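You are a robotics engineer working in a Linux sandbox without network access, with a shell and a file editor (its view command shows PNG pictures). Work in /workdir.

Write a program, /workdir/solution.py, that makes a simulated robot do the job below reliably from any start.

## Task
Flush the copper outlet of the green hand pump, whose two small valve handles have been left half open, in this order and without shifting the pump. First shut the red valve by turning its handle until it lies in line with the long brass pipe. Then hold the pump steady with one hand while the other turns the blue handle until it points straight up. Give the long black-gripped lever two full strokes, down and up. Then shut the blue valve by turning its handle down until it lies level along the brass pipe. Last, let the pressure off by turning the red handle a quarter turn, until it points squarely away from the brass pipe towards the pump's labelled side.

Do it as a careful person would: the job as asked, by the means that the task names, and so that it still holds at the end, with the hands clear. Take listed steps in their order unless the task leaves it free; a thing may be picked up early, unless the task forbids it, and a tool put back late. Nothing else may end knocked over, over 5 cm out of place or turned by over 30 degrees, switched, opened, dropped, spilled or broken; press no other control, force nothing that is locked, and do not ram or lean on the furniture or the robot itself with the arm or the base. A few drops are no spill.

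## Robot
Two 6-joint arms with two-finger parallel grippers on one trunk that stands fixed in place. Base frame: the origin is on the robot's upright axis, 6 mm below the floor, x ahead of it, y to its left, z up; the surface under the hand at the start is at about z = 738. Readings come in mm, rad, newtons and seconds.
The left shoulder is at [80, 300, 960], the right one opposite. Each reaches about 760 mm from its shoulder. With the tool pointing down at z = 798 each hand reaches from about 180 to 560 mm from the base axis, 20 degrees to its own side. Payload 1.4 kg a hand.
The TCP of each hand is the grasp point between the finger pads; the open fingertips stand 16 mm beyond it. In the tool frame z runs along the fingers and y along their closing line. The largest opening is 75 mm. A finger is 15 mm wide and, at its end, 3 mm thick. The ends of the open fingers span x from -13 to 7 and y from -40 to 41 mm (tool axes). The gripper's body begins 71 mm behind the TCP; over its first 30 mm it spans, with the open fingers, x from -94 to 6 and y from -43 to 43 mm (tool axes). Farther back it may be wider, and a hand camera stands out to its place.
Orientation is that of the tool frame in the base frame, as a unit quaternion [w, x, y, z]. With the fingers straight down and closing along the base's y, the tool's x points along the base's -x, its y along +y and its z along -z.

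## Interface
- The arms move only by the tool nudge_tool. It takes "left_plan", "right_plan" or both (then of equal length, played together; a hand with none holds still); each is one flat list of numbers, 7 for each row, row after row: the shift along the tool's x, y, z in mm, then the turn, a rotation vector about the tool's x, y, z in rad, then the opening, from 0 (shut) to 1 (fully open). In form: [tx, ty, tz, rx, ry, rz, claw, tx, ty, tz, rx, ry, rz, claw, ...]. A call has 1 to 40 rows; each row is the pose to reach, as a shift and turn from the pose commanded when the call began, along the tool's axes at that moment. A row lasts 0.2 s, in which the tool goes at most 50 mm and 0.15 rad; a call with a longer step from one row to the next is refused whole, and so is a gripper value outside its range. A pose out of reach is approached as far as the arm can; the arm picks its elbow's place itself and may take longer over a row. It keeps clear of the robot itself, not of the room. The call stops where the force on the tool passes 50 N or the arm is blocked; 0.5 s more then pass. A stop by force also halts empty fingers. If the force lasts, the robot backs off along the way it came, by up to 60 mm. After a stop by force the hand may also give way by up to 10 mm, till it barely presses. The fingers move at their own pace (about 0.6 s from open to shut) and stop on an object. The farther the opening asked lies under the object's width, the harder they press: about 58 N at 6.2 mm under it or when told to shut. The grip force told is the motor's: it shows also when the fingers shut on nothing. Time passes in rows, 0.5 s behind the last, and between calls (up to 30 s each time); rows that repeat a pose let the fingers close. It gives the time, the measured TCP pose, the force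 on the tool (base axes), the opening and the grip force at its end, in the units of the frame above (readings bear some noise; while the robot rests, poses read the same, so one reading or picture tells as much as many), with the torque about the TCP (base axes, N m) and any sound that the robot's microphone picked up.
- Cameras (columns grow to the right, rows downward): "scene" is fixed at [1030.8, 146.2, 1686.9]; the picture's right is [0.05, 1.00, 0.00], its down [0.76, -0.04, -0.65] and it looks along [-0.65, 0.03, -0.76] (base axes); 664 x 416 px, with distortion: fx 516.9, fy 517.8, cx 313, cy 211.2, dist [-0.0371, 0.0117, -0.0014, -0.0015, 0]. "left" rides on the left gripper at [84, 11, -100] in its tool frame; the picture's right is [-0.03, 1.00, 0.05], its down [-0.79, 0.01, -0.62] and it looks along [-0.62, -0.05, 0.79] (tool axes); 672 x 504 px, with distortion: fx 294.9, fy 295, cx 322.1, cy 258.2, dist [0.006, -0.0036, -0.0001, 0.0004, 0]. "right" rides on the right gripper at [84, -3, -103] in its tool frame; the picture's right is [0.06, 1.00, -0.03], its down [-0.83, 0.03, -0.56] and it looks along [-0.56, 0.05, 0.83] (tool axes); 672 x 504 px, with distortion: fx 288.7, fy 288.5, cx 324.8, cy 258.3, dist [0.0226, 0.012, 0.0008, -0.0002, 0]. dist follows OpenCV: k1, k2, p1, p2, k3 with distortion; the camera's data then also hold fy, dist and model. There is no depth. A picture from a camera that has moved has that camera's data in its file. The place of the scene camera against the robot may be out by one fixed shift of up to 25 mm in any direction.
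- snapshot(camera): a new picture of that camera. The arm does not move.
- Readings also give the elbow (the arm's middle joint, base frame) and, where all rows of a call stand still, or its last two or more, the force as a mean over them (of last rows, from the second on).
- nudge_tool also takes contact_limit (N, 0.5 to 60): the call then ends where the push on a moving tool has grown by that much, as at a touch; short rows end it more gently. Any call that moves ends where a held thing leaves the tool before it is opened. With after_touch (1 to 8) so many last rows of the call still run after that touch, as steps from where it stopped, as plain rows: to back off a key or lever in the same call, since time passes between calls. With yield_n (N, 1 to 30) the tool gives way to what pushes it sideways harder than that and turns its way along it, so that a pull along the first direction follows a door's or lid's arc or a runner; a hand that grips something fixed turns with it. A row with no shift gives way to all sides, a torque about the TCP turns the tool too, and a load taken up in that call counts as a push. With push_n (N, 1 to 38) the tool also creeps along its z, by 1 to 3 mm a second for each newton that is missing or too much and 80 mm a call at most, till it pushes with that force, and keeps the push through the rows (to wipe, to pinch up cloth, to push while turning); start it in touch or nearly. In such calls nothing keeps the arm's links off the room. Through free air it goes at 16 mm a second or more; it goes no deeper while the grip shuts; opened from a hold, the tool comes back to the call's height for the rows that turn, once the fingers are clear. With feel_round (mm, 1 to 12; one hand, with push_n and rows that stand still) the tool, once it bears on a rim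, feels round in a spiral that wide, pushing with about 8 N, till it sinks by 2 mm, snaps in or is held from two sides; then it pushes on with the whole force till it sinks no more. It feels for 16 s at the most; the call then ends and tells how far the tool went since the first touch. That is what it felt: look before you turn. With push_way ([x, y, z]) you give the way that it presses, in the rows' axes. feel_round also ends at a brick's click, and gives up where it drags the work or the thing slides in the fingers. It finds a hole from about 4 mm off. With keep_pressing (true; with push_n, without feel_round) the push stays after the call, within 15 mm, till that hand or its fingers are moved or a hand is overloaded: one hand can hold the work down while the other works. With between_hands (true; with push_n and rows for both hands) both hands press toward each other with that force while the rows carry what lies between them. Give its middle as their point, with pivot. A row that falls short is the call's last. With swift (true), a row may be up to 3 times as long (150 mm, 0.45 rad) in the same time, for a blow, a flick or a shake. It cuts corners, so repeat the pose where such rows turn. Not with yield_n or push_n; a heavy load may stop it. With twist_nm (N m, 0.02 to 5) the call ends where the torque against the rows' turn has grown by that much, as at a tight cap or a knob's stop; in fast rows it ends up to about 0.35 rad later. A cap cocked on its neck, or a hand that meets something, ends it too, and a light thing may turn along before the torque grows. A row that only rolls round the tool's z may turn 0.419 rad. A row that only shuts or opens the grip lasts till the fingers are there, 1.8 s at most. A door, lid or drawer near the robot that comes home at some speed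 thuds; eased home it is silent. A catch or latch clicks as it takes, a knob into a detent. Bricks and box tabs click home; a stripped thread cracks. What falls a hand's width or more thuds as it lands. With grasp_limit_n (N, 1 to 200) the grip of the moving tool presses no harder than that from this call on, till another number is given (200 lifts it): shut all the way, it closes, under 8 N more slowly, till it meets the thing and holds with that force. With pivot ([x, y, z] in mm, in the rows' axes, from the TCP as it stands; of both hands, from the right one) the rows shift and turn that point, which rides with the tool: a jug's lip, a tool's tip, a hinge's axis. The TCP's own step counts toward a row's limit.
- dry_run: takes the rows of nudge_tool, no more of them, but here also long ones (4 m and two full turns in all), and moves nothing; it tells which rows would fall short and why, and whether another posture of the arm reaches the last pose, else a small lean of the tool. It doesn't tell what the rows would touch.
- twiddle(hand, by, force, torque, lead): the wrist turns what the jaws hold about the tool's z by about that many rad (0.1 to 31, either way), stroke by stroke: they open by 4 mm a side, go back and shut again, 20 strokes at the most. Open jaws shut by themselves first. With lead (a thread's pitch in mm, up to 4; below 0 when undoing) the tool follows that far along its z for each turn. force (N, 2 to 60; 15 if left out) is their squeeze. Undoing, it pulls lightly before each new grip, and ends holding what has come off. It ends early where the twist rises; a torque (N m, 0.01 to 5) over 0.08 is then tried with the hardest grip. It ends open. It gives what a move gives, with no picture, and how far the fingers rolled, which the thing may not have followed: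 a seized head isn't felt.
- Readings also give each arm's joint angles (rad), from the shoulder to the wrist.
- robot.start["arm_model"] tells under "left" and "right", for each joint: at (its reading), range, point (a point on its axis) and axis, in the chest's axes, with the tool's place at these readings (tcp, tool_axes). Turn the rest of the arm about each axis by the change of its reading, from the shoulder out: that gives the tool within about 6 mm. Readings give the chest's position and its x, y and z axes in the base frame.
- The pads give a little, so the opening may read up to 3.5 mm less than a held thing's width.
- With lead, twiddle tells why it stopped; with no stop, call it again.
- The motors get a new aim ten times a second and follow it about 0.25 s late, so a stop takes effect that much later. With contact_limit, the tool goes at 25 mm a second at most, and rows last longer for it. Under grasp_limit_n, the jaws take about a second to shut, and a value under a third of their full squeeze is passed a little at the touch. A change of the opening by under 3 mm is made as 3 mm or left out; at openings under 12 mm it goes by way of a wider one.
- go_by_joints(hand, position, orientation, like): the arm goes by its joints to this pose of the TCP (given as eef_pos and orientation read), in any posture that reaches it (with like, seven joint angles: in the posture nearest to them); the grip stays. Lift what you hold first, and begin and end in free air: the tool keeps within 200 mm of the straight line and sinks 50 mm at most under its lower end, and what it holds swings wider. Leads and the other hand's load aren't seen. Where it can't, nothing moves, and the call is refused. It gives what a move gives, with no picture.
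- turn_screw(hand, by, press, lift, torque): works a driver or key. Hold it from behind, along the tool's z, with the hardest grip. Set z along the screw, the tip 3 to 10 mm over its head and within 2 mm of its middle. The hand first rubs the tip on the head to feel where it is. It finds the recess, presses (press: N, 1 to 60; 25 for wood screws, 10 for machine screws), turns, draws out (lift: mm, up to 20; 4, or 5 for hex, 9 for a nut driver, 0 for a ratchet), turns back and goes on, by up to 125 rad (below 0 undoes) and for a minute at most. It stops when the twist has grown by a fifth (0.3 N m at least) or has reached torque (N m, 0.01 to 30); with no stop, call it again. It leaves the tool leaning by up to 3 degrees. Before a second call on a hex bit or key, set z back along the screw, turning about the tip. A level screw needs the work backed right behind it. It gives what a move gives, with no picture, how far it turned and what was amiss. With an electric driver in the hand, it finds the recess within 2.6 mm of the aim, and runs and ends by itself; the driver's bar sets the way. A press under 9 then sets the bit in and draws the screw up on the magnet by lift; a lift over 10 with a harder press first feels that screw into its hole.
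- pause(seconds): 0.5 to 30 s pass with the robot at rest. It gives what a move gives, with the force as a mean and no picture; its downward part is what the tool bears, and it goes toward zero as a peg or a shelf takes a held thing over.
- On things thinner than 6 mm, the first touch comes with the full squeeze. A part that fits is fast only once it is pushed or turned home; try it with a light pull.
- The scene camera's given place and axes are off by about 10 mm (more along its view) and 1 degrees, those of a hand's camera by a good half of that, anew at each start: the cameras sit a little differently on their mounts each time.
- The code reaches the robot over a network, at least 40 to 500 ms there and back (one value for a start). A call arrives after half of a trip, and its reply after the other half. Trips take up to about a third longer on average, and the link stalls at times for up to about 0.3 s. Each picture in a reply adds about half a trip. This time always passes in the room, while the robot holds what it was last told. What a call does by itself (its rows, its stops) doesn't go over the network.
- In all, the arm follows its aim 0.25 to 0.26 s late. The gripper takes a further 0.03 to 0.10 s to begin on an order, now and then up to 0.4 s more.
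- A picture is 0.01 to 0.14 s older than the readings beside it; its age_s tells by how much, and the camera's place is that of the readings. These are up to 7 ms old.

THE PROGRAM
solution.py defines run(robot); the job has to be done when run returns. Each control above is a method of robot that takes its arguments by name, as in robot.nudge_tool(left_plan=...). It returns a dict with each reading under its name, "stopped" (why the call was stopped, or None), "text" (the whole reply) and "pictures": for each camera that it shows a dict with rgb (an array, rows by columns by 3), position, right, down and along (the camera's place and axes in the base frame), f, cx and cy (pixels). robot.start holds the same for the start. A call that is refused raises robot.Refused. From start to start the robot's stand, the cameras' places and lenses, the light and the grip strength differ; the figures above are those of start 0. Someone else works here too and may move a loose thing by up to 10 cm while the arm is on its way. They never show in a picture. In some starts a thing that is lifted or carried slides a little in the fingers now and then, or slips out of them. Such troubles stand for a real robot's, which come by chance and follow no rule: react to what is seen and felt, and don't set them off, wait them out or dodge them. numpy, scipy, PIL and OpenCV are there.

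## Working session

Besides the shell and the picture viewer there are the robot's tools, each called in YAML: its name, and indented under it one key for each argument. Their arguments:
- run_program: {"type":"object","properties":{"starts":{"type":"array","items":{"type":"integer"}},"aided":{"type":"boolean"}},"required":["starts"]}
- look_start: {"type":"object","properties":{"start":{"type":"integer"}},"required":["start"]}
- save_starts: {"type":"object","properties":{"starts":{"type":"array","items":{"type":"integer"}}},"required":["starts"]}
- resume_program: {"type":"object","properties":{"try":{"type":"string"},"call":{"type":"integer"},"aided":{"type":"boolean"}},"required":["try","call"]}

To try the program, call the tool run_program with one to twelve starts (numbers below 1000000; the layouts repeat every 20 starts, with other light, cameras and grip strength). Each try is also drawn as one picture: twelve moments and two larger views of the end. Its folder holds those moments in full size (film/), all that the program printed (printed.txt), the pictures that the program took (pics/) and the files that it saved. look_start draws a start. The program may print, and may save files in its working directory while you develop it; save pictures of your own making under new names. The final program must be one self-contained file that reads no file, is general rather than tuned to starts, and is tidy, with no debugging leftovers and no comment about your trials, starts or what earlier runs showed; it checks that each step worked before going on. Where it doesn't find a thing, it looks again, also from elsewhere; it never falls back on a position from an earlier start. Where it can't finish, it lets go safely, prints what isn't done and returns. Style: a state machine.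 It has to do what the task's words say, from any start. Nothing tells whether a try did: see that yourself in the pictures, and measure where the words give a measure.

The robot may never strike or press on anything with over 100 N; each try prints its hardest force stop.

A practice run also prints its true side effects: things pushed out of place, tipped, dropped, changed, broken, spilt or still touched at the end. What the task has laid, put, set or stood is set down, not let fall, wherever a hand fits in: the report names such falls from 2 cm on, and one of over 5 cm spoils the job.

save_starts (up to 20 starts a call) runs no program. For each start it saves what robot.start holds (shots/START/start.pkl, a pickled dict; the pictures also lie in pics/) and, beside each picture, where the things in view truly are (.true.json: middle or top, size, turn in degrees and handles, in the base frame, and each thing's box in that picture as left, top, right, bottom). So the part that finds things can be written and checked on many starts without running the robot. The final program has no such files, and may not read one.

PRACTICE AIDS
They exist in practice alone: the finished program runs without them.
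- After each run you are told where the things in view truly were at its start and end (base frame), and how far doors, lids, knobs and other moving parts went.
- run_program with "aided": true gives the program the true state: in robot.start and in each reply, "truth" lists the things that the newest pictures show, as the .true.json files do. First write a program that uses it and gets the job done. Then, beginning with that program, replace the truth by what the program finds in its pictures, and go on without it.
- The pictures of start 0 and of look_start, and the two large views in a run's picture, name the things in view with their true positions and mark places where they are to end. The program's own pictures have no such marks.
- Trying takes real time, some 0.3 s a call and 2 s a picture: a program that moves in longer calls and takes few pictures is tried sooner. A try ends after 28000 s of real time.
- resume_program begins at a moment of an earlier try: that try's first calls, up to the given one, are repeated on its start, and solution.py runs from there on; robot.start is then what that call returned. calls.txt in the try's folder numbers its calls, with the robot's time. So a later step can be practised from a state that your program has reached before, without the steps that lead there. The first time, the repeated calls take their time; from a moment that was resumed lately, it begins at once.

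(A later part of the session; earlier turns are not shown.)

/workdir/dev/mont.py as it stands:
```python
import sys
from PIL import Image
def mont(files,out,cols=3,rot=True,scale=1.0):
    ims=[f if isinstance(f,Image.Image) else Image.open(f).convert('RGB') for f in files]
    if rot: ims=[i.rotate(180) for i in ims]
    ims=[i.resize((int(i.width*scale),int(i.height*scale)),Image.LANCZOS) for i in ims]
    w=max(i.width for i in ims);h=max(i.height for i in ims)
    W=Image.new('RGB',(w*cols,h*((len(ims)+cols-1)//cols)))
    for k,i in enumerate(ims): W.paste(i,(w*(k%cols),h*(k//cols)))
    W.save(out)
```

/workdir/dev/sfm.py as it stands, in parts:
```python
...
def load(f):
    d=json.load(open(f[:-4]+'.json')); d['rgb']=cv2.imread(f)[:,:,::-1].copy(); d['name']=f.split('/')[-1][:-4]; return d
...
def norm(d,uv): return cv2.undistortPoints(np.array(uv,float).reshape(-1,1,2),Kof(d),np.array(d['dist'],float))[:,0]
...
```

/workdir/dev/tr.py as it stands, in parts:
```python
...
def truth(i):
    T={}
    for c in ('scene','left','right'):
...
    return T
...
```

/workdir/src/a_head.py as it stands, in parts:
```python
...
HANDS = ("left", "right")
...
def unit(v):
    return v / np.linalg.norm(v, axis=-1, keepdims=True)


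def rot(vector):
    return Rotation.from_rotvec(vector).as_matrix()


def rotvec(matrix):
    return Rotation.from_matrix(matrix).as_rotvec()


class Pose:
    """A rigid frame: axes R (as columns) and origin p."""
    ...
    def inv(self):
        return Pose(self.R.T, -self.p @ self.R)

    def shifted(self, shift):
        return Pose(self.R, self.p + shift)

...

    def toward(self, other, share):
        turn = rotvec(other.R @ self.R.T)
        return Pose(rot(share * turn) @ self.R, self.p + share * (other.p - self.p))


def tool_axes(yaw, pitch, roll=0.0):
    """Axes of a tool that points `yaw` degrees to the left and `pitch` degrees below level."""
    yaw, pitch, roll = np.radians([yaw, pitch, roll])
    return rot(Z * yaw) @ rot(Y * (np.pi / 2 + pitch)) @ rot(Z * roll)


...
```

```bash
cd /workdir && cat dev/lib.py dev/kin.py dev/clear.py dev/lev.py; cat solution.py
```

```text
import glob,pickle,json
for _f in sorted(glob.glob('/workdir/src/*.py')): exec(compile(open(_f).read(),_f,'exec'))
from tr import truth,start,pump_pose
from mont import mont,Image
np.set_printoptions(precision=2,suppress=True,linewidth=200)
def draw(S,k=2,crop=True):
    pic=S.picture; O=Outline(pic,S.camera,S.angles)
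    im=cv2.resize((pic.rgb*(0.6+0.4*pic.free[...,None])).astype(np.uint8),None,fx=k,fy=k,interpolation=cv2.INTER_CUBIC)
    if not len(O.points): return Image.fromarray(im)
    off,ev=O.search(pic,3); g=(ev*np.exp(-.5*off**2)).sum(1)
    for p,w in zip(O.pixels,g):
        x,y=np.round((p+.5)*k-.5).astype(int); im[y:y+1+(k>1),x:x+1+(k>1)]=(0,255,0) if w>.15 else (255,0,255)
    im=Image.fromarray(im)
    if crop: im=im.crop((*np.maximum(O.pixels.min(0)-15,0)*k,*np.minimum(O.pixels.max(0)+15,pic.rgb.shape[1::-1])*k))
    return im
def tool_of(r,h):
    q=r[h+'_orientation']; return Pose(Rotation.from_quat([*q[1:],q[0]]).as_matrix(),r[h+'_eef_pos'])
def sight(v):
    pic=Picture(v['d']); pic.free=v['free'].astype(np.float32); return Sighting(pic,Pose(*v['cam']),v.get('angles',dict(red=45,blue=45,lever=36)))
import numpy as np
from scipy.spatial.transform import Rotation as Rot
def rot(v): return Rot.from_rotvec(v).as_matrix()
def rotvec(R): return Rot.from_matrix(R).as_rotvec()
X,Y,Z=np.eye(3)
def tool_axes(yaw,pitch,roll=0):
    """deg; pitch = how far below level the fingers point"""
    yaw,pitch,roll=np.radians([yaw,pitch,roll])
    return rot(Z*yaw)@rot(Y*(np.pi/2+pitch))@rot(Z*roll)
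def rod(a,t):
    K=np.array([[0,-a[2],a[1]],[a[2],0,-a[0]],[-a[1],a[0],0]])
    return np.eye(3)+np.sin(t)*K+(1-np.cos(t))*K@K
class Kin:
    def __init__(s,start,hand):
        m=start['arm_model'][hand]; c=np.array(start['chest position']); 
        s.idx=[i for i,r in enumerate(m['range']) if r[1]>r[0]]
        s.at=np.array(m['at'])[s.idx]; s.rng=np.array(m['range'])[s.idx]
        s.pt=np.array(m['point'])[s.idx]+c; s.ax=np.array(m['axis'])[s.idx]; s.ax/=np.linalg.norm(s.ax,axis=1)[:,None]
        s.tcp=np.array(m['tcp'])+c; s.R=Rot.from_matrix(np.array(m['tool_axes']).T).as_matrix()
    def fk(s,q,full=False):
        R=np.eye(3); t=np.zeros(3); P=[];A=[]
        for p,a,d in zip(s.pt,s.ax,q-s.at):
            P.append(R@p+t); A.append(R@a)
            r=rod(a,d); t=t+R@(p-r@p); R=R@r
        if full: return R@s.tcp+t,R@s.R,np.array(P),np.array(A)
        return R@s.tcp+t,R@s.R
    def jac(s,q):
        p,R,P,A=s.fk(q,True); return np.vstack([np.cross(A,p-P).T,A.T])
    def ik(s,p,R,q=None):
        q=(s.at if q is None else q).copy()
        for it in range(60):
            pp,RR,P,A=s.fk(q,True)
            e=np.r_[p-pp,200*rotvec(R@RR.T)]
            if np.linalg.norm(e)<0.2: break
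            J=np.vstack([np.cross(A,pp-P).T,200*A.T])
            d=np.linalg.solve(J.T@J+25*np.eye(6),J.T@e)
            d*=min(1,0.4/np.abs(d).max())
            q=np.clip(q+d,s.rng[:,0],s.rng[:,1])
        return q,np.linalg.norm(e)
from lib import *; from kin import Kin
from functools import lru_cache
def surf(c,step=5):
    c=np.array(c,float); H=ConvexHull(c); P=[]
    for s in H.simplices:
        a,b,d=c[s]; n=int(max(np.linalg.norm(a-b),np.linalg.norm(a-d),np.linalg.norm(b-d))/step)+1
        P+=[a+(b-a)*i/n+(d-a)*j/n for i in range(n+1) for j in range(n+1-i)]
    P=np.vstack([c,P]); return P[np.unique((P/step*1.3).round(),axis=0,return_index=True)[1]]
@lru_cache(None)
def hand_pts(gap):
    P=[]
    for sd in(-1,1):
        y=lambda t:sd*(gap/2+t)
        mid=box((6.5,),(y(0),y(6.5)),(-10.5,))+box((-32,),(y(0),y(5)),(-10.5,))
        P+=[surf(box((-8,6.5),(y(-1),y(2)),(16,))+mid,3),surf(mid+box((-72,6.5),(y(0),y(23)),(-49,))+box((-94,6.5),(y(0),y(27)),(-60,-71)),7)]
    P+=[surf(box((-94,6),(-45,45),(-71,-103)),8),surf(rod((-44,0,-103),(-44,0,-225),31,10),12),surf(box((-100,-60),(-25,25),(-103,-215)),12),surf(rod((-20,0,-140),(90,0,-138),7,6),8),surf(rod((88,0,-118),(106,0,-148),19,8),7)]
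    return np.vstack(P)
OBST=[Solid(box((-83,-77),(-170,170),(0,121)),'frontwall'),Solid(box((77,83),(-170,170),(0,121)),'backwall'),Solid(box((-82,82),(70,180),(0,123)),'deck'),Solid(box((-82,82),(-180,-140),(0,123)),'deck2'),Solid(box((31,49),(95,115),(170,255)),'piston')]+PUMP[4:]
def clearance(R,p,gap,s,angles,skip=lambda o:False,who=False):
    """R,p: tool in the model frame (p in model units)"""
    P=hand_pts(round(gap))@R.T/s+p; best=(999,None)
    for o in OBST:
        if skip(o): continue
        Q=HINGES[o.joint].at(angles[o.joint]).inv()(P) if o.joint else P
        Q=Q[((Q-o.middle)**2).sum(1)<(o.radius+min(best[0],45))**2]
        if len(Q): best=min(best,(o.distance(Q).min(),o.material+str(o.middle.round())),key=lambda b:b[0])
    return (round(best[0]*s,1),best[1]) if who else best[0]*s
ST={i:(start(i),*pump_pose(truth(i))) for i in range(20)}
KK={h:Kin(ST[0][0],h) for h in HANDS}
def world(i,R,p): _,o,a,s=ST[i]; Rp=rot(Z*a); return o+s*Rp@p,Rp@R
def margin(h,p,R):
    """closed form: spare reach (mm) and spare wrist angle (deg)"""
    base=np.array([60,300 if h=='left' else -300,960]); w=p+R@[-44,0,-166.3]-base
    az=np.arctan2(w[1],w[0]); L=rot(-Z*az)@R; z=L[:,2]; pitch=np.arctan2(-z[2],z[0]); yaw=np.arcsin(z[1])
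    r=np.array([np.hypot(*w[:2])-20-74*np.cos(pitch),w[2]+74*np.sin(pitch)]); return 516-np.linalg.norm(r)
if __name__=='__main__':
    K=KK['left']; p,R,P,A=K.fk(K.at,True); print((P-p)@R,A@R,np.linalg.norm(np.diff(P,axis=0),axis=1))
from clear import *
import itertools
def grip(r,yaw,pitch,side,skew=0,depth=4):
    z=tool_axes(yaw,pitch)[:,2]; x=side*unit(Y-z[1]*z); R=np.c_[x,np.cross(z,x),z]@rot(Z*np.radians(skew))
    return Pose(R,np.array([40,160-r,205.])+R@[4,0,-depth])
if __name__=='__main__':
  out=[]
  for h,yaws in(('left',range(-50,21,10)),('right',range(-10,61,10))):
    for r,yaw,pitch,side in itertools.product((215,230,250,275,300),yaws,range(5,50,6),(1,-1)):
      G=grip(r,yaw,pitch,side); poses=[HINGES['lever'].at(t)@G for t in(0,37)]
      m=np.array([[margin(h,*world(i,P.R,P.p)) for P in poses] for i in range(20)])
      if (m[:,0]>0).sum()<2: continue
      c=[clearance(G.R,G.p,24,s,dict(red=0,blue=90,lever=0),lambda o:o.joint=='lever',True) for s in(.93,1.06)]
      out.append((h,r,yaw,pitch,side,c,m))
  for i in range(20):
    k=int(ST[i][3]>1); txt=[]
    for h in HANDS:
      ok=[o for o in out if o[0]==h and o[6][i].min()>8]
      if ok: o=max(ok,key=lambda o:o[5][k][0]); txt+=[*o[:5],o[5][k],o[6][i].round()]
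    print(i,*txt)
  best=-9
  for o in sorted(out,key=lambda o:-o[6].min()):
    if o[5][0][0]>best and o[6].min()>-15: print(*o[:6],o[6].min(0).round()); best=o[5][0][0]
import numpy as np
from scipy.spatial.transform import Rotation as Rot
def rot(v): return Rot.from_rotvec(v).as_matrix()
def rotvec(R): return Rot.from_matrix(R).as_rotvec()
X,Y,Z=np.eye(3)
def tool_axes(yaw,pitch,roll=0):
    """deg; pitch = how far below level the fingers point"""
    yaw,pitch,roll=np.radians([yaw,pitch,roll])
    return rot(Z*yaw)@rot(Y*(np.pi/2+pitch))@rot(Z*roll)
def rod(a,t):
    K=np.array([[0,-a[2],a[1]],[a[2],0,-a[0]],[-a[1],a[0],0]])
    return np.eye(3)+np.sin(t)*K+(1-np.cos(t))*K@K
class Kin:
    def __init__(s,start,hand):
        m=start['arm_model'][hand]; c=np.array(start['chest position']); 
        s.idx=[i for i,r in enumerate(m['range']) if r[1]>r[0]]
        s.at=np.array(m['at'])[s.idx]; s.rng=np.array(m['range'])[s.idx]
        s.pt=np.array(m['point'])[s.idx]+c; s.ax=np.array(m['axis'])[s.idx]; s.ax/=np.linalg.norm(s.ax,axis=1)[:,None]
        s.tcp=np.array(m['tcp'])+c; s.R=Rot.from_matrix(np.array(m['tool_axes']).T).as_matrix()
    def fk(s,q,full=False):
        R=np.eye(3); t=np.zeros(3); P=[];A=[]
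        for p,a,d in zip(s.pt,s.ax,q-s.at):
            P.append(R@p+t); A.append(R@a)
            r=rod(a,d); t=t+R@(p-r@p); R=R@r
        if full: return R@s.tcp+t,R@s.R,np.array(P),np.array(A)
        return R@s.tcp+t,R@s.R
    def jac(s,q):
        p,R,P,A=s.fk(q,True); return np.vstack([np.cross(A,p-P).T,A.T])
    def ik(s,p,R,q=None):
        q=(s.at if q is None else q).copy()
        for it in range(60):
            pp,RR,P,A=s.fk(q,True)
            e=np.r_[p-pp,200*rotvec(R@RR.T)]
            if np.linalg.norm(e)<0.2: break
            J=np.vstack([np.cross(A,pp-P).T,200*A.T])
            d=np.linalg.solve(J.T@J+25*np.eye(6),J.T@e)
            d*=min(1,0.4/np.abs(d).max())
            q=np.clip(q+d,s.rng[:,0],s.rng[:,1])
        return q,np.linalg.norm(e)
def pump_pose(T):
    """origin, yaw, scale of the pump from truth (dict by name), by least squares on the pivots"""
    M=np.array([[-48,40,168],[-68,-110,173],[40,160,205],[0,0,125.]])
    P=np.array([T['red release valve']['pivot'],T['blue stub valve']['pivot'],T['pump lever']['pivot'],T['green test pump']['centre']])
    s=sum(T['green test pump']['size'])/(361+172+250)
    m=M-M.mean(0); p=P-P.mean(0)
    a=np.arctan2((m[:,0]*p[:,1]-m[:,1]*p[:,0]).sum(),(m[:,:2]*p[:,:2]).sum())
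    R=np.array([[np.cos(a),-np.sin(a),0],[np.sin(a),np.cos(a),0],[0,0,1]])
    o=P.mean(0)-s*R@M.mean(0)
    return o,a,s
import pickle
def q2R(q): return Rot.from_quat([q[1],q[2],q[3],q[0]]).as_matrix()
def run(robot):
    np.set_printoptions(precision=2,suppress=True,linewidth=200)
    st=robot.start
    tr=st['truth']; 
    T={t['name']:t for t in (tr['things'] if isinstance(tr,dict) else tr)}
    o,a,s=pump_pose(T); Rp=rot(Z*a); W=lambda p:o+s*Rp@np.array(p,float)
    cmd={h:(np.array(st[h+'_eef_pos']),q2R(st[h+'_orientation'])) for h in('left','right')}
    log=[]
    def go(h,p,R,g=1):
        p0,R0=cmd[h]; d=R0.T@(p-p0); v=rotvec(R0.T@R)
        n=int(max(np.linalg.norm(d)/30,np.linalg.norm(v)/0.12))+1
        rows=[[*(d*k/n),*(v*k/n),g] for k in range(1,n+1)]
        r=robot.nudge_tool(**{h+'_plan':[float(x) for x in np.ravel(rows)]})
        cmd[h]=(p,R)
        if r['stopped']: print(h,'t',r['time'],'err',np.array(r[h+'_eef_pos'])-p,np.degrees(rotvec(q2R(r[h+'_orientation'])@R.T)),r[h+'_ft_force'],r['stopped'],list(r['pictures']))
        return r
    def look(h,tgt,dist,yaw,pitch,roll=0,g=1):
        R=tool_axes(yaw,pitch,roll); dirn=R@np.array([-0.37,0,0.93]); cam=W(tgt)-dist*dirn
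        r=go(h,cam-R@np.array([84,0,-100]),R,g)
        if len(log)==0: print(r['text'])
        r=robot.snapshot(camera=h); 
        if len(log)==0: print(r['text'], list(r))
        log.append((h,r))
    for h in('left','right'):
        p,R=cmd[h]; go(h,np.array([300,p[1],950]),R); go(h,np.array([300,p[1]*.8,1080]),tool_axes(0,80)); go(h,np.array([380,p[1]*.7,1200]),tool_axes(0,55))
    def at(h,pt,yaw,pitch,roll=0,g=1,back=0):
        R=tool_axes(yaw,pitch,roll); r=go(h,W(pt)-back*R[:,2],R,g); r=robot.pause(seconds=0.5); r.pop('truth',0)
        log.append((h,r,robot.snapshot(camera=h)['pictures'][h],cmd[h]))
    L,Rr='left','right'
    at(L,[-250,100,330],-15,55,0,0)
    at(L,[-170,50,260],-18,52,0,0)
    at(L,[-120,25,210],-18,50,0,0)
    at(L,[-50,0,215],-18,48,0,0)
    at(L,[-130,90,200],-10,45,0,.5)
    at(L,[-140,60,330],-22,25,0,1)
    at(L,[-60,20,335],-22,10,60,1)
    at(L,[-110,20,335],-22,10,0,1)
    at(L,[-110,40,335],-30,20,-60,1)
    go(L,np.array([380,230,1200]),tool_axes(0,55))
    at(Rr,[-260,-160,330],28,55,0,0)
    at(Rr,[-170,-150,260],18,40,0,1)
    at(Rr,[-130,-150,225],14,16,40,.5)
    at(Rr,[-130,-120,235],5,20,0,.5)
    at(Rr,[-140,-150,245],18,16,-40,.5)
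    pickle.dump((st,log),open('log.pkl','wb'))
```

View /workdir/start0/pics/000_scene.png

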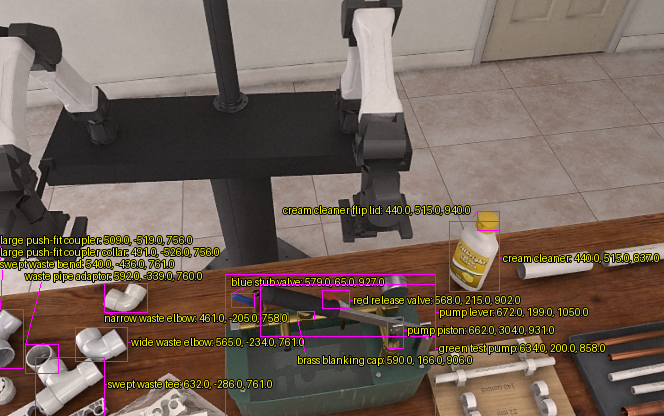

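```bash
cd /workdir && cat dev/tr.py dev/mont.py dev/err.py && ls runs/004_start4 runs/004_start4/pics | head -50 && cd dev && python -c "
from lib import *
T=truth(0)
for k in ('green test pump','red release valve','blue stub valve','pump lever','pump piston','brass blanking cap'): print(T[k])
s=start(0); print(s['arm_model']['left']); print([k for k in s])
"
```

```text
import json,pickle,numpy as np
def truth(i):
    T={}
    for c in ('scene','left','right'):
        for t in json.load(open(f'/workdir/shots/{i}/pics/000_{c}.true.json'))['things']: T.setdefault(t['name'],t)
    return T
def start(i): return pickle.load(open(f'/workdir/shots/{i}/start.pkl','rb'))
if __name__=='__main__':
  for i in range(20):
    T=truth(i); print('---',i, start(i)['pictures']['scene']['position'],start(i)['left_eef_pos'],start(i)['right_eef_pos'])
    for n in T:
        if any(k in n for k in ('pump','valve','blanking')): print('  ',{k:v for k,v in T[n].items() if k not in('box','moves','tilt')})
def pump_pose(T):
    """origin, yaw, scale of the pump from truth (dict by name), by least squares on the pivots"""
    M=np.array([[-48,40,168],[-68,-110,173],[40,160,205],[0,0,125.]])
    P=np.array([T['red release valve']['pivot'],T['blue stub valve']['pivot'],T['pump lever']['pivot'],T['green test pump']['centre']])
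    s=sum(T['green test pump']['size'])/(361+172+250)
    m=M-M.mean(0); p=P-P.mean(0)
    a=np.arctan2((m[:,0]*p[:,1]-m[:,1]*p[:,0]).sum(),(m[:,:2]*p[:,:2]).sum())
    R=np.array([[np.cos(a),-np.sin(a),0],[np.sin(a),np.cos(a),0],[0,0,1]])
    o=P.mean(0)-s*R@M.mean(0)
    return o,a,s
import sys
from PIL import Image
def mont(files,out,cols=3,rot=True,scale=1.0):
    ims=[f if isinstance(f,Image.Image) else Image.open(f).convert('RGB') for f in files]
    if rot: ims=[i.rotate(180) for i in ims]
    ims=[i.resize((int(i.width*scale),int(i.height*scale)),Image.LANCZOS) for i in ims]
    w=max(i.width for i in ims);h=max(i.height for i in ims)
    W=Image.new('RGB',(w*cols,h*((len(ims)+cols-1)//cols)))
    for k,i in enumerate(ims): W.paste(i,(w*(k%cols),h*(k//cols)))
    W.save(out)
from lib import *; from kin import Kin
D=pickle.load(open('views.pkl','rb')); MM=pickle.load(open('mounts.pkl','rb'))
for i in(4,9,10,17):
    st=start(i); o,a,s=pump_pose(truth(i)); Rp=rot(Z*a)
    for h in HANDS:
        K=Kin(st,h); m=Pose(*MM[i,h]).shifted([-1.3,0,3]); rows=[];Js=[];Ws=[]
        for v in D:
            if (v['i'],v['h'])!=(i,h): continue
            S=sight(v).refine((4,2,1,.8))
            if S.support<230: continue
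            T=Pose(Rp@S.camera.R,o+s*Rp@S.camera.p)@m.inv(); Rd=tool_of(v['r'],h); q=np.array(v['r'][h+'_joint angles'])[K.idx]
            e=np.r_[T.p-Rd.p,np.degrees(rotvec(T.R@Rd.R.T))]; rows.append(e); J=K.jac(q); J[:3]*=np.pi/180; Js.append(J)
            C=np.linalg.inv(S.information); d=T.p-(o+s*Rp@S.camera.p); A=np.eye(6); A[:3,3:]=np.cross(np.eye(3),d).T; sd=np.sqrt(np.diag(A@C@A.T)); sd[3:]=np.degrees(sd[3:]); Ws.append(np.r_[sd,np.linalg.norm(K.fk(q)[0]-Rd.p),S.match])
        w=np.tile([1,1,1,4,4,4],len(rows)); x=np.linalg.lstsq(np.vstack(Js)*w[:,None],np.ravel(rows)*w)[0]
        print(i,h,'offsets',x)
        for e,J,sd in zip(rows,Js,Ws): print('   ',e.round(1),(e-J@x).round(1),sd.round(1))
runs/004_start4:
calls.txt
film
film.png
log.pkl
pics
printed.txt
solution.py

runs/004_start4/pics:
000_left.json
000_left.png
000_right.json
000_right.png
000_scene.json
000_scene.png
011_left.json
011_left.png
014_left.json
014_left.png
018_left.json
018_left.png
021_left.json
021_left.png
025_left.json
025_left.png
028_left.json
028_left.png
032_left.json
032_left.png
036_left.json
036_left.png
039_left.json
039_left.png
044_right.json
044_right.png
048_right.json
048_right.png
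051_right.json
051_right.png
055_right.json
055_right.png
058_right.json
058_right.png
{'name': 'green test pump', 'centre': [634.0, 200.0, 858.0], 'size': [348.0, 166.0, 241.0], 'yaw': -85.0, 'tilt': 0, 'foot_top_z': [738.0, 979.0], 'box': [225, 274, 435, 423]}
{'name': 'red release valve', 'centre': [568.0, 215.0, 902.0], 'handles': [[565.0, 211.0, 903.0]], 'moves': 'turns', 'axis': [0.0, 0.0, -1.0], 'pivot': [584.0, 234.0, 900.0], 'now': 45.0, 'shut_open': [0.0, 90.0], 'box': [322, 290, 349, 308]}
{'name': 'blue stub valve', 'centre': [579.0, 65.0, 927.0], 'handles': [[579.0, 56.0, 936.0]], 'moves': 'turns', 'axis': [-1.0, -0.1, 0.0], 'pivot': [579.0, 88.0, 904.0], 'now': 45.0, 'shut_open': [0.0, 90.0], 'box': [231, 293, 254, 307]}
{'name': 'pump lever', 'centre': [672.0, 199.0, 1050.0], 'handles': [[676.0, 159.0, 1080.0]], 'moves': 'turns', 'axis': [1.0, 0.1, 0.0], 'pivot': [657.0, 357.0, 935.0], 'now': -0.0, 'shut_open': [0.0, 36.0], 'box': [260, 284, 435, 336]}
{'name': 'pump piston', 'centre': [662.0, 304.0, 931.0], 'moves': 'slides', 'axis': [0.0, 0.0, -1.0], 'now': 0.0, 'shut_open': [0.0, 39.0], 'box': [387, 317, 403, 348]}
{'name': 'brass blanking cap', 'centre': [590.0, 166.0, 906.0], 'size': [31.0, 31.0, 15.0], 'yaw': -85.0, 'tilt': 0, 'foot_top_z': [898.0, 914.0], 'box': [297, 311, 314, 319]}
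{'at': [-0.00227, 0.46077, 0.0, 1.61687, 1.08018, 1.57795, -0.00506], 'range': [[-2.58309, 3.01942], [-1.53589, 2.05949], [0.0, 0.0], [0.03491, 3.05433], [-1.53589, 1.53589], [0.03491, 3.10669], [-2.05949, 2.05949]], 'point': [[60.0, 300.0, -40.9], [80.0, 300.0, 0.0], [80.0, 300.0, 0.0], [197.4, 300.3, 236.5], [440.7, 300.8, 170.0], [479.0, 300.9, 95.4], [438.9, 301.1, 60.7]], 'axis': [[0.0, 0.0, -1.0], [-0.0022, 1.0, 0.0], [0.0, 0.0, 0.0], [-0.0022, 1.0, 0.0], [-0.0022, 1.0, 0.0], [0.9999, 0.0022, -0.0163], [0.0163, -0.0071, 0.9998]], 'slides': [False, False, False, False, False, False, False], 'tcp': [392.8, 302.1, -69.5], 'tool_axes': [[-0.9999, 0.003, 0.0163], [0.0031, 1.0, 0.0071], [-0.0163, 0.0071, -0.9998]]}
['stopped', 'text', 'time', 'left_eef_pos', 'left_orientation', 'left_ft_force', 'left_torque', 'left_finger_gap', 'left_grasp_force', 'left_joint angles', 'left_elbow', 'right_eef_pos', 'right_orientation', 'right_ft_force', 'right_torque', 'right_finger_gap', 'right_grasp_force', 'right_joint angles', 'right_elbow', 'chest position', 'chest axes', 'pictures', 'arm_model']
```

```bash
cd /workdir/dev && python -c "
from lib import *
import glob
f=sorted(glob.glob('/workdir/runs/004_start4/pics/*.png')); print(len(f))
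f=[x for x in f if 'scene' not in x]
mont([f[i] for i in (2,3,4,11,12,13)],'/workdir/pics/z.png',3,180,0.8)
"
```

```text
17
```

View /workdir/pics/z.png

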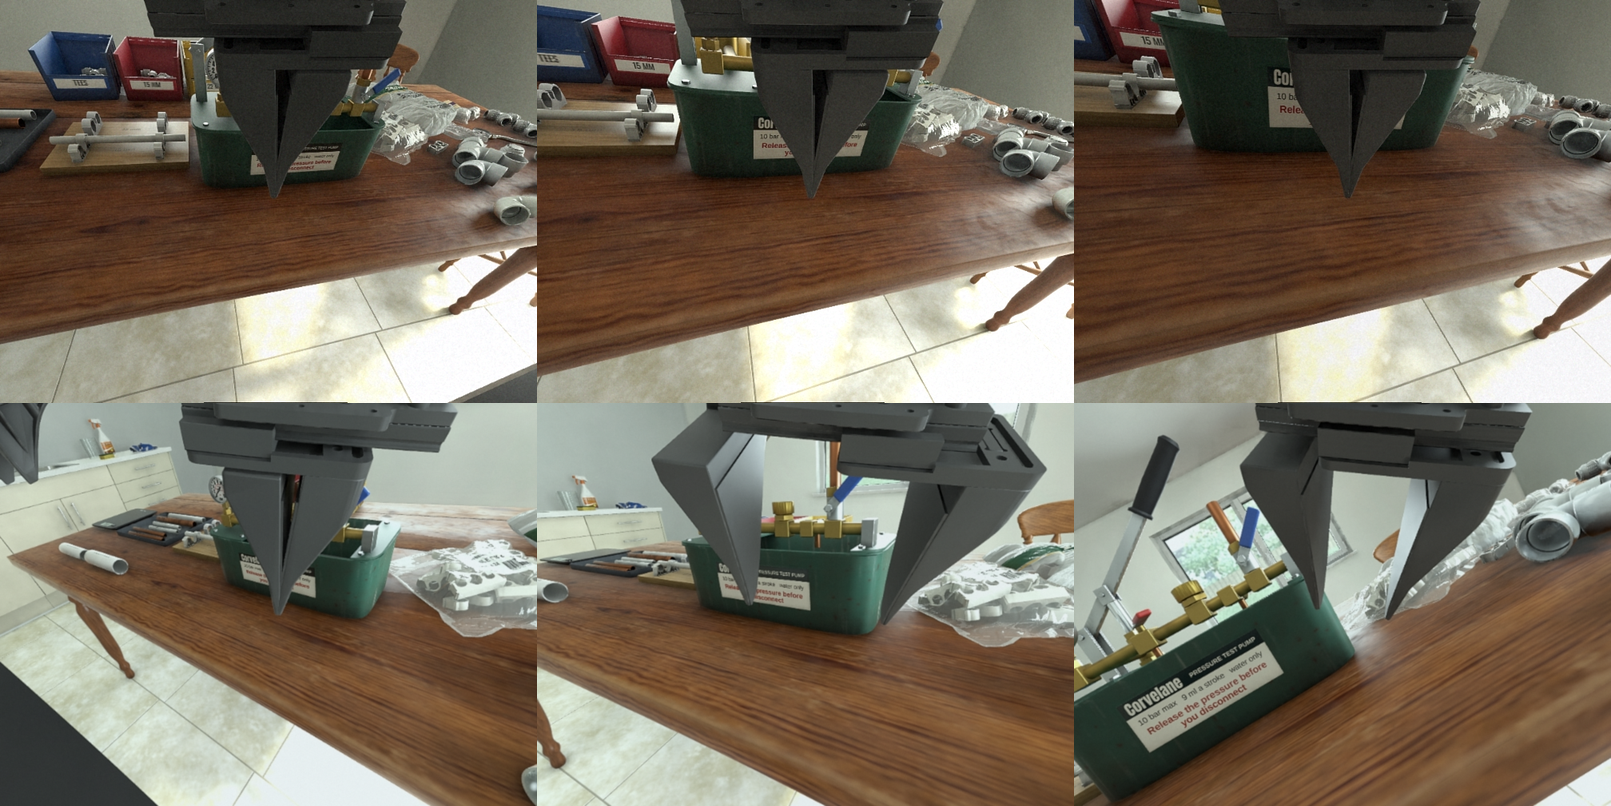

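```bash
cd /workdir && cat > src/d_arm.py <<'EOF'


# ---------------------------------------------------------------- the arms

FULL_GAP = 75.0


class Arm:
    """One arm: its kinematics, its latest readings and what it was last told."""

    def __init__(self, hand, start):
        model = start["arm_model"][hand]
        chest = Pose(np.transpose(start["chest axes"]), start["chest position"])
        tool = Pose(Rotation.from_matrix(np.transpose(model["tool_axes"])).as_matrix(), model["tcp"])
        self.hand, self.rest_pose = hand, chest @ tool
        self.used = np.ptp(model["range"], axis=1) > 0
        self.rest, self.limits, points, axes = (np.array(model[key])[self.used]
                                                for key in ("at", "range", "point", "axis"))
        self.points, self.axes = chest(points), unit(axes @ chest.R.T)
        self.read(start)
        self.command, self.opening = self.reading, FULL_GAP

    def read(self, reply):
        w, x, y, z = reply[f"{self.hand}_orientation"]
        self.reading = Pose(Rotation.from_quat([x, y, z, w]).as_matrix(), reply[f"{self.hand}_eef_pos"])
        self.joints = np.array(reply[f"{self.hand}_joint angles"])[self.used]
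        self.force = np.array(reply[f"{self.hand}_ft_force"])
        self.gap = reply[f"{self.hand}_finger_gap"]

    def forward(self, joints):
        """The tool's pose at these joint angles, and how it changes with each of them."""
        moved, points, axes = Pose(), [], []
        for point, axis, turn in zip(self.points, self.axes, rot(self.axes * (joints - self.rest)[:, None])):
            points.append(moved(point))
            axes.append(moved.R @ axis)
            moved = moved @ Pose(turn, point - turn @ point)
        tool = moved @ self.rest_pose
        return tool, np.hstack([np.cross(axes, tool.p - points), axes]).T

    def solve(self, pose, joints=None):
        """The joint angles that come nearest to `pose`, and by how much (mm) they miss it."""
        joints, weights = self.rest if joints is None else joints, np.repeat([1, 200], 3)
        for _ in range(40):
            tool, jacobian = self.forward(joints)
            miss, slope = weights * tool.way_to(pose), weights[:, None] * jacobian
            if np.linalg.norm(miss) < 0.05:
                break
            step = np.linalg.solve(slope.T @ slope + 25 * np.eye(6), slope.T @ miss)
            joints = np.clip(joints + step * min(1, 0.4 / np.abs(step).max()), *self.limits.T)
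        return joints, np.linalg.norm(miss)
EOF
python - <<'EOF'
import re
p='/workdir/src/a_head.py'; s=open(p).read()
s=s.replace('''    def toward(self, other, share):
        turn = rotvec(other.R @ self.R.T)
        return Pose(rot(share * turn) @ self.R, self.p + share * (other.p - self.p))
''','''    def way_to(self, other):
        """The shift and the turn (six numbers) that lead to `other`."""
        return np.concatenate([other.p - self.p, rotvec(other.R @ self.R.T)])

    def moved(self, way):
        return Pose(rot(way[3:]) @ self.R, self.p + way[:3])
''')
open(p,'w').write(s)
EOF
cat > dev/harness.py <<'EOF'


# ---- dev harness
import pickle, traceback
np.set_printoptions(precision=1, suppress=True, linewidth=220)
class Recorder:
    def __init__(s, robot): s.r=robot; s.start=robot.start; s.Refused=robot.Refused; s.log=[]; s.T={}; s.note(robot.start)
    def note(s, r):
        tr=r.get('truth')
        if tr: s.T.update({t['name']:t for t in (tr['things'] if isinstance(tr,dict) else tr)})
    def __getattr__(s, name):
        f=getattr(s.r,name)
        def call(**k):
            r=f(**k); s.note(r); c=dict(r); c.pop('truth',0)
            c['T']={n:s.T[n] for n in ('green test pump','red release valve','blue stub valve','pump lever') if n in s.T}
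            s.log.append((name,k,c)); r=dict(r); r.pop('truth',0); return r
        return call
    def true(s):
        T=s.T
        if not T: return ''
        return 'TRUE r %.0f b %.0f l %.0f pump %s %s'%(T['red release valve']['now'],T['blue stub valve']['now'],36-T['pump lever']['now'],T['green test pump']['centre'],T['green test pump']['yaw'])
_run=run
def run(robot):
    global REC
    REC=Recorder(robot)
    try: _run(REC)
    except Exception: print(traceback.format_exc())
    pickle.dump((robot.start,REC.log),open('log.pkl','wb'))
EOF
cat > dev/build.sh <<'EOF'
#!/bin/bash
# build.sh [extra files...]: src + extras -> solution.py
cd /workdir; cat src/*.py "$@" > solution.py; python -c "import ast;ast.parse(open('solution.py').read())" && wc -l solution.py
EOF
chmod +x dev/build.sh
cat > dev/exp1.py <<'EOF'


def run(robot):
    A={h:Arm(h,robot.start) for h in HANDS}; out=[]
    def go(h,P,v=30,g=1):
        a=A[h]; w=Pose().way_to(a.command.inv()@P); n=int(max(np.linalg.norm(w[:3])/v,np.linalg.norm(w[3:])/0.12))+1
        r=robot.nudge_tool(**{h+'_plan':[float(x) for k in range(1,n+1) for x in (*(w*k/n),g)]}); a.command=P; a.read(r)
        q,e=a.solve(P); out.append((h,P.R,P.p,a.reading.R,a.reading.p,q,a.joints,a.force,r['time'],e,r['stopped']))
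    for h,sd in(('left',1),('right',-1)):
        a=A[h]; go(h,a.command.shifted([0,0,60])); go(h,Pose(tool_axes(0,70),[300,300*sd,1060])); go(h,Pose(tool_axes(-28*sd,45),[330,210*sd,1130])); robot.snapshot(camera=h)
    robot.snapshot(camera='scene')
    h='left'; a=A[h]; P=Pose(tool_axes(-15,45),[520,200,1020]); go(h,P)
    for ax in (X,Y,Z):
        for d in (2,4,6,8,12,10,8,6,4,0,-4,-8,0): go(h,P.shifted(ax*d))
    for v in (2,5,15,40):
        go(h,P.shifted([-40,0,40])); go(h,P,v); go(h,P)
    for ax in (X,Y,Z):
        for s in (1,-1): go(h,P.shifted(ax*s*30)); go(h,P,5)
    pickle.dump(out,open('out.pkl','wb'))
EOF
dev/build.sh dev/exp1.py dev/harness.py
```

```text
535 solution.py
```

run_program:
  starts: [0]
  aided: true

```text
start 0: the program ran to its end; ended at 86 s after 73 calls; force stops 0; side effects: none; picture: runs/005_start0/film.png
truly, at the start (base frame, mm): red release valve middle [568.0, 215.0, 902.0], turned to 45.0 degrees (shut 0.0, open 90.0); green test pump middle [634.0, 200.0, 858.0], turned -85.0 degrees; blue stub valve middle [579.0, 65.0, 927.0], turned to 45.0 degrees (shut 0.0, open 90.0); pump lever middle [672.0, 199.0, 1050.0], turned to -0.0 degrees (shut 0.0, open 36.0); narrow waste elbow middle [461.0, -205.0, 758.0], turned -25.0 degrees; cream cleaner flip lid middle [440.0, 515.0, 940.0], turned to -0.0 degrees (shut 0.0, open 150.0); wide waste elbow middle [565.0, -234.0, 761.0], turned -54.0 degrees; cream cleaner middle [440.0, 515.0, 837.0], turned 37.0 degrees; waste pipe adaptor middle [592.0, -339.0, 760.0], turned -85.0 degrees; swept waste bend middle [540.0, -436.0, 761.0], turned -136.0 degrees; brass blanking cap middle [590.0, 166.0, 906.0], turned -85.0 degrees; pump piston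 middle [662.0, 304.0, 931.0], slid to 0.0 (shut 0.0, open 39.0); swept waste tee middle [632.0, -286.0, 761.0], turned -50.0 degrees; large push-fit coupler collet middle [476.0, -531.0, 756.0], slid to -0.0 (shut 0.0, open 1.0); large push-fit coupler collar middle [491.0, -526.0, 756.0], turned to -0.0 degrees (shut 0.0, open 90.0); large push-fit coupler middle [509.0, -519.0, 756.0], turned 18.0 degrees
truly, at the end (base frame, mm): red release valve middle [568.0, 215.0, 902.0], turned to 45.0 degrees (shut 0.0, open 90.0); green test pump middle [634.0, 200.0, 858.0], turned -85.0 degrees; blue stub valve middle [579.0, 65.0, 927.0], turned to 45.0 degrees (shut 0.0, open 90.0); pump lever middle [672.0, 199.0, 1050.0], turned to -0.0 degrees (shut 0.0, open 36.0); brass blanking cap middle [590.0, 166.0, 906.0], turned -85.0 degrees; pump gauge needle middle [565.0, 317.0, 935.0], turned to 0.0 degrees (shut 0.0, open 270.0); pump piston middle [662.0, 304.0, 931.0], slid to 0.0 (shut 0.0, open 39.0); cream cleaner flip lid middle [440.0, 515.0, 940.0], turned to -0.0 degrees (shut 0.0, open 150.0); front right small clip lid middle [631.0, 441.0, 780.0], turned to -0.0 degrees (shut 0.0, open 150.0); back right small clip lid middle [668.0, 445.0, 780.0], turned to -0.0 degrees (shut 0.0, open 150.0); cream cleaner middle [440.0, 515.0, 837.0], turned 37.0 degrees; narrow waste elbow middle [461.0, -205.0, 758.0], turned -25.0 degrees; front right large clip lid middle [716.0, 449.0, 786.0], turned to -0.0 degrees (shut 0.0, open 150.0); large clip jaw middle [727.0, 450.0, 778.0], turned to -5.0 degrees (shut -5.0, open 20.0); large clip jaw middle [740.0, 452.0, 778.0], turned to -5.0 degrees (shut -5.0, open 20.0); back right large clip lid middle [751.0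, 453.0, 786.0], turned to -0.0 degrees (shut 0.0, open 150.0)
truly, parts that move: red release valve turns from 0 (shut) to 90 (open) degrees: 45 at the start, 45 to 45 on the way, 45 at the end; blue stub valve turns from 0 (shut) to 90 (open) degrees: 45 at the start, 45 to 45 on the way, 45 at the end; pump lever turns from 0 (shut) to 36 (open) degrees: -0 at the start, -0 to -0 on the way, -0 at the end; cream cleaner flip lid turns from 0 (shut) to 150 (open) degrees: -0 at the start, -0 to -0 on the way, -0 at the end; pump piston slides from 0 (shut) to 39 (open) mm: 0 at the start, 0 to 0 on the way, 0 at the end; large push-fit coupler collet slides from 0 (shut) to 1 (open) mm: -0 at the start, -0 to -0 on the way, -0 at the end; large push-fit coupler collar turns from 0 (shut) to 90 (open) degrees: -0 at the start, -0 to -0 on the way, -0 at the end; large push-fit coupler collar turns from 0 (shut) to 90 (open) degrees: -0 at the start, -0 to -0 on the way, -0 at the end
```

```bash
cd /workdir/dev && cat ../runs/005_start0/printed.txt | head; python -c "
from lib import *
o=pickle.load(open('../runs/005_start0/out.pkl','rb'))
np.set_printoptions(precision=1)
for h,R,p,R2,p2,q,q2,f,t,e,st in o: print(h[0],p,p2-p,np.degrees(rotvec(R2@R.T)),((q2-q)*1000).round().astype(int),f,round(e,1),st or '')
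mont(sorted(glob.glob('../runs/005_start0/pics/*.png'))[3:],'/workdir/pics/z.png',3,True,.8)
"
```

```text
l [393.  302.1 950.4] [-1.2  1.2 -4.6] [0.  1.  0.2] [-3 15  2  2 -1  0] [-4.2 -0.7 -3.5] 0.0 
l [ 300.  300. 1060.] [ 1.9  0.7 -0.2] [ 0.1 -0.6 -0.1] [ -3  -5   7 -12   2  -5] [3.1 0.  3.7] 0.0 
l [ 330.  210. 1130.] [-3.4  0.3 -3.9] [0.2 1.2 0.5] [ 8  0  6 15 10 14] [-0.4  0.6 -0.9] 0.0 
r [ 397.6 -301.4  944.4] [-3.   0.6 -6.1] [-0.   0.9  0.1] [  1   5  21 -10  -1   0] [ 1.2 -0.6 -1.2] 0.0 
r [ 300. -300. 1060.] [ 0.6 -0.4 -1.1] [-0.2  0.1 -0. ] [ 0  1  2 -3  2  0] [ 3.9 -2.6  4.4] 0.0 
r [ 330. -210. 1130.] [ 1.8 -2.8 -5. ] [-0.1  1.1 -0.9] [-13   9   7   1  -2   2] [-0.7 -1.5 -3.8] 0.0 
l [ 520.  200. 1020.] [-6.3 -2.4 -1.9] [ 0.2  0.7 -0.6] [  8 -11  13  12  -2  -4] [-5.6  0.9 -3. ] 0.0 
l [ 522.  200. 1020.] [-4.7 -2.4  0. ] [ 0.3  0.5 -0.5] [ 7 -8  6 12 -2 -3] [-5.4  1.  -2.2] 0.0 
l [ 524.  200. 1020.] [-3.4 -1.6  0.5] [ 0.2  0.4 -0.4] [ 5 -8  4 10 -1 -2] [-4.4  1.1 -2.2] 0.0 
l [ 526.  200. 1020.] [-2.2 -1.2  0.7] [ 0.1  0.3 -0.3] [ 4 -4 -1 10  0 -1] [-4.   0.5 -2.2] 0.0 
l [ 528.  200. 1020.] [-2.6 -0.1  1.1] [ 0.1  0.1 -0.2] [ 2 -7  4  8  1 -1] [-5.6  0.8 -2.2] 0.0 
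l [ 532.  200. 1020.] [-1.8 -0.9  1.5] [ 0.  0. -0.] [ 4 -7  1  5  2  1] [-7.4  1.  -3.2] 0.0 
l [ 530.  200. 1020.] [ 0.1 -1.   1.7] [ 0.1  0.  -0.2] [ 3  1 -7  6  1  0] [ 0.4 -0.6  0.2] 0.0 
l [ 528.  200. 1020.] [ 1.3 -0.1 -1.1] [0.1 0.2 0. ] [ 0  7 -7  2  1 -1] [ 7.8 -1.   3.7] 0.0 
l [ 526.  200. 1020.] [ 0.8  0.2 -5.5] [ 0.2  0.6 -0. ] [-1 13 -3  1  0 -1] [ 4.6 -1.8  2.3] 0.0 
l [ 524.  200. 1020.] [ 1.8 -0.3 -4.5] [0.2 0.5 0. ] [ 0 15 -7  3 -1 -2] [ 5.5 -1.   1.7] 0.0 
l [ 520.  200. 1020.] [ 0.3  0.8 -4.3] [ 0.2  0.6 -0.1] [-2 10 -1  5 -2 -4] [ 3.7 -1.4  1.5] 0.0 
l [ 516.  200. 1020.] [ 0.2  1.3 -4.7] [ 0.2  0.7 -0.3] [-3  9 -1  5 -4 -5] [ 3.2 -0.9  2.2] 0.0 
l [ 512.  200. 1020.] [ 1.1  1.4 -3.9] [ 0.1  0.6 -0.2] [-5 12 -4  4 -5 -7] [ 7.3 -0.4  2.1] 0.0 
l [ 520.  200. 1020.] [-2.2  0.6  2.6] [ 0.  -0.3 -0.1] [ -1 -13   9   0  -2  -4] [-2.   1.5 -0.5] 0.0 
l [ 520.  202. 1020.] [-2.  -0.3  2.5] [-0.  -0.3 -0. ] [  3 -12   9  -2   1   0] [1.6 0.3 1.2] 0.0 
l [ 520.  204. 1020.] [-1.6 -0.6  2.4] [-0.  -0.3  0.2] [  4 -10   7  -2   5   4] [-1.  -0.5  0.5] 0.0 
l [ 520.  206. 1020.] [-1.1  0.1  2.6] [-0.  -0.3  0.2] [ 2 -9  3 -2  7  3] [-1.7  1.1 -0.4] 0.0 
l [ 520.  208. 1020.] [-0.6 -0.2  2.3] [-0.  -0.3  0.2] [ 2 -8  1 -2  5  4] [-2.5 -0.6  0.3] 0.0 
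l [ 520.  212. 1020.] [-0.1 -0.5  2.4] [-0.  -0.3  0.2] [ 3 -5  0 -2  5  4] [ 0.1 -0.6  0.1] 0.0 
l [ 520.  210. 1020.] [-0.2  0.3  2.3] [ 0.  -0.3  0.1] [ 1 -6  0 -2  4  1] [-1.2 -0.5  0. ] 0.0 
l [ 520.  208. 1020.] [-0.4  1.5  2.6] [ 0.1 -0.3 -0. ] [-3 -8  1 -2  0 -3] [-0.9  0.8  0.4] 0.0 
l [ 520.  206. 1020.] [-0.8  1.8  2.3] [ 0.  -0.3 -0.1] [-3 -9  5 -2 -3 -6] [ 0.6  0.4 -0.1] 0.0 
l [ 520.  204. 1020.] [-1.3  0.9  2.3] [-0.  -0.3 -0.3] [ -3 -10   5  -2  -5  -7] [-4.8  1.7 -3.2] 0.0 
l [ 520.  200. 1020.] [-1.2  0.5  1.8] [ 0.  -0.2 -0.4] [-1 -7  6 -2 -4 -6] [-3.3  1.1 -1.8] 0.0 
l [ 520.  196. 1020.] [-1.   1.1  2. ] [ 0.  -0.2 -0.4] [ -2 -10   5  -1  -6  -6] [-1.9  1.  -0.4] 0.0 
l [ 520.  192. 1020.] [-1.4  1.2  1.8] [ 0.1 -0.2 -0.3] [ -3 -11   8  -1  -6  -6] [-1.4  0.4 -0.3] 0.0 
l [ 520.  200. 1020.] [-0.3 -1.2  1.5] [ 0.  -0.2  0.1] [ 3 -4  1 -2  5  3] [-0.4 -0.9 -0.1] 0.0 
l [ 520.  200. 1022.] [-0.4 -0.4 -0.6] [ 0.  -0.1  0.2] [ 3 -5  9 -6  5  3] [-1.  -1.1 -1.1] 0.0 
l [ 520.  200. 1024.] [-1.  -0.6 -1.9] [0.  0.  0.2] [ 3 -3 13 -7  5  3] [-4.2  0.4 -2.4] 0.0 
l [ 520.  200. 1026.] [-0.7 -0.7 -1.1] [ 0.  -0.1  0.2] [ 3 -3 11 -7  5  3] [-5.7  1.  -4.5] 0.0 
l [ 520.  200. 1028.] [-1.3 -0.1 -3.6] [0.1 0.  0.1] [  3  -5  19 -13   5   3] [-2.   0.1 -1.9] 0.0 
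l [ 520.  200. 1032.] [-1.   0.  -2.6] [ 0.  -0.1  0.2] [  3  -4  16 -13   5   3] [-2.8 -0.4 -2.5] 0.0 
l [ 520.  200. 1030.] [-1.   0.  -0.5] [ 0.  -0.1  0.2] [ 3 -4  8 -5  5  3] [-0.6 -0.8 -0.2] 0.0 
l [ 520.  200. 1028.] [-0.7 -0.1  1.5] [ 0.1 -0.1  0.1] [ 3 -3 -1  1  5  3] [ 0.  -1.4  0.9] 0.0 
l [ 520.  200. 1026.] [-1.  -0.1  1. ] [0.  0.  0.2] [ 3 -5  0  4  5  3] [ 2.2 -0.7  1.2] 0.0 
l [ 520.  200. 1024.] [-1.3  0.3  0.1] [0.1 0.2 0.2] [ 1 -3  3  3  5  3] [-2.9 -1.5 -0.9] 0.0 
l [ 520.  200. 1020.] [-0.8 -0.2  0.8] [0.  0.  0.2] [ 3 -4  1  3  5  3] [ 1.7 -1.5  2.1] 0.0 
l [ 520.  200. 1016.] [-1.5 -0.1  0.3] [0.2 0.2 0.3] [ 3 -4  1  6  5  3] [2.4 0.  1.4] 0.0 
l [ 520.  200. 1012.] [-0.7 -0.2  1.7] [ 0.  -0.2  0.2] [ 3 -4 -2  6  5  3] [ 2.3 -1.2  2.1] 0.0 
l [ 520.  200. 1020.] [-2.2  0.8 -4.1] [0.1 0.4 0.2] [ 1 -4 18 -7  5  3] [ 1.2 -0.3 -1. ] 0.0 
l [ 480.  200. 1060.] [ 1.7  1.7 -5.9] [ 0.   0.4 -0.3] [ -6   8  12 -11  -8  -8] [-0.3  1.  -3.1] 0.0 
l [ 520.  200. 1020.] [-2.4  0.   1.5] [0.1 0.1 0.3] [ 3 -7  4  7  7  4] [-2.1  0.3  0.3] 0.0 
l [ 520.  200. 1020.] [-2.4  0.   1.5] [0.1 0.1 0.3] [ 3 -7  4  7  7  4] [-1.9  0.6  0.1] 0.0 
l [ 480.  200. 1060.] [ 0.6  2.1 -3.3] [ 0.1  0.  -0.3] [ -6  -1  14 -11  -7  -8] [3.6 0.3 0. ] 0.0 
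l [ 520.  200. 1020.] [-3.3  0.3  2.4] [0.1 0.1 0.3] [  3 -13   6   9   7   4] [-2.9 -0.6 -0.1] 0.0 
l [ 520.  200. 1020.] [-3.3  0.3  2.4] [0.1 0.1 0.3] [  3 -13   6   9   7   4] [-2.1 -0.2  1.3] 0.0 
l [ 480.  200. 1060.] [ 1.4  1.1 -5.7] [ 0.2  0.3 -0.1] [ -4   6  14 -13  -5  -6] [ 2.4  1.  -1.7] 0.0 
l [ 520.  200. 1020.] [-2.9 -0.5  0.1] [0.2 0.3 0.3] [ 5 -7  6  7  7  4] [-0.2 -0.8  0.2] 0.0 
l [ 520.  200. 1020.] [-2.9 -0.4  0. ] [0.2 0.3 0.3] [ 5 -7  6  7  7  4] [-3.6 -0.3 -0.6] 0.0 
l [ 480.  200. 1060.] [ 4.  -1.5 -4.1] [ 0.   0.4 -0.3] [ 1 18 -7 -4 -3 -3] [ 1.2  0.4 -1.3] 0.0 
l [ 520.  200. 1020.] [-0.3  0.   5.4] [-0.1 -0.5  0.3] [ 1 -7 -5  5  5  3] [-0.1 -0.5  2.9] 0.0 
l [ 520.  200. 1020.] [-0.4  0.1  5.5] [-0.1 -0.5  0.3] [ 1 -7 -5  5  5  3] [-1.  -0.3  2.4] 0.0 
l [ 550.  200. 1020.] [-1.7  0.7  1.5] [ 0.  -0.4  0.4] [  0 -14  16 -10   5   3] [-9.8  1.3 -4.8] 0.0 
l [ 520.  200. 1020.] [ 0.9  1.9 -4.5] [ 0.3  0.7 -0.1] [-4 14 -3  5 -4 -8] [4.5 0.1 1.6] 0.0 
l [ 490.  200. 1020.] [-0.7  1.2 -2.2] [ 0.1  0.1 -0.4] [-4 -3 10 -5 -5 -8] [ 7.3 -1.5  2.4] 0.0 
l [ 520.  200. 1020.] [-2.   0.3  1.7] [-0.1 -0.4  0.3] [  1 -14  16  -9   5   3] [-3.8  0.3 -2.9] 0.0 
l [ 520.  230. 1020.] [ 2.3  0.3 -0.1] [ 0.1 -0.3  0.4] [ 0  4  0 -9  5  2] [ 2.4 -1.2  0.1] 0.0 
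l [ 520.  200. 1020.] [-0.8  1.7  1.7] [-0.1 -0.5 -0.3] [ -6 -11  11  -7  -7  -8] [-4.8  1.2 -1.9] 0.0 
l [ 520.  170. 1020.] [-1.3  0.6  1.6] [-0.2 -0.4 -0.3] [  0 -13  14  -9  -4  -7] [-2.9  1.5 -1.4] 0.0 
l [ 520.  200. 1020.] [ 1.7 -1.  -4.2] [0.2 0.4 0.3] [ 3 12 -1 -3  7  4] [ 5.  -1.2  2. ] 0.0 
l [ 520.  200. 1050.] [ 0.7 -0.2 -3.1] [0.2 0.2 0.3] [ 3  4  7 -9  5  3] [ 1.8 -1.2 -1.8] 0.0 
l [ 520.  200. 1020.] [ 0.3  0.6 -2.9] [0.2 0.7 0.4] [ 1  8 -5  9  5  3] [ 3.9 -0.3  1.6] 0.0 
l [520. 200. 990.] [ 0.1  2.1 -0.8] [0.1 0.3 0.4] [-4  3 -2  6  2 -1] [ 7.1 -2.3  2.4] 0.0 
l [ 520.  200. 1020.] [ 0.2  1.1 -7.6] [0.1 0.7 0.2] [ -1   8  15 -10   2  -1] [-1.4  0.5 -3.4] 0.0 
```

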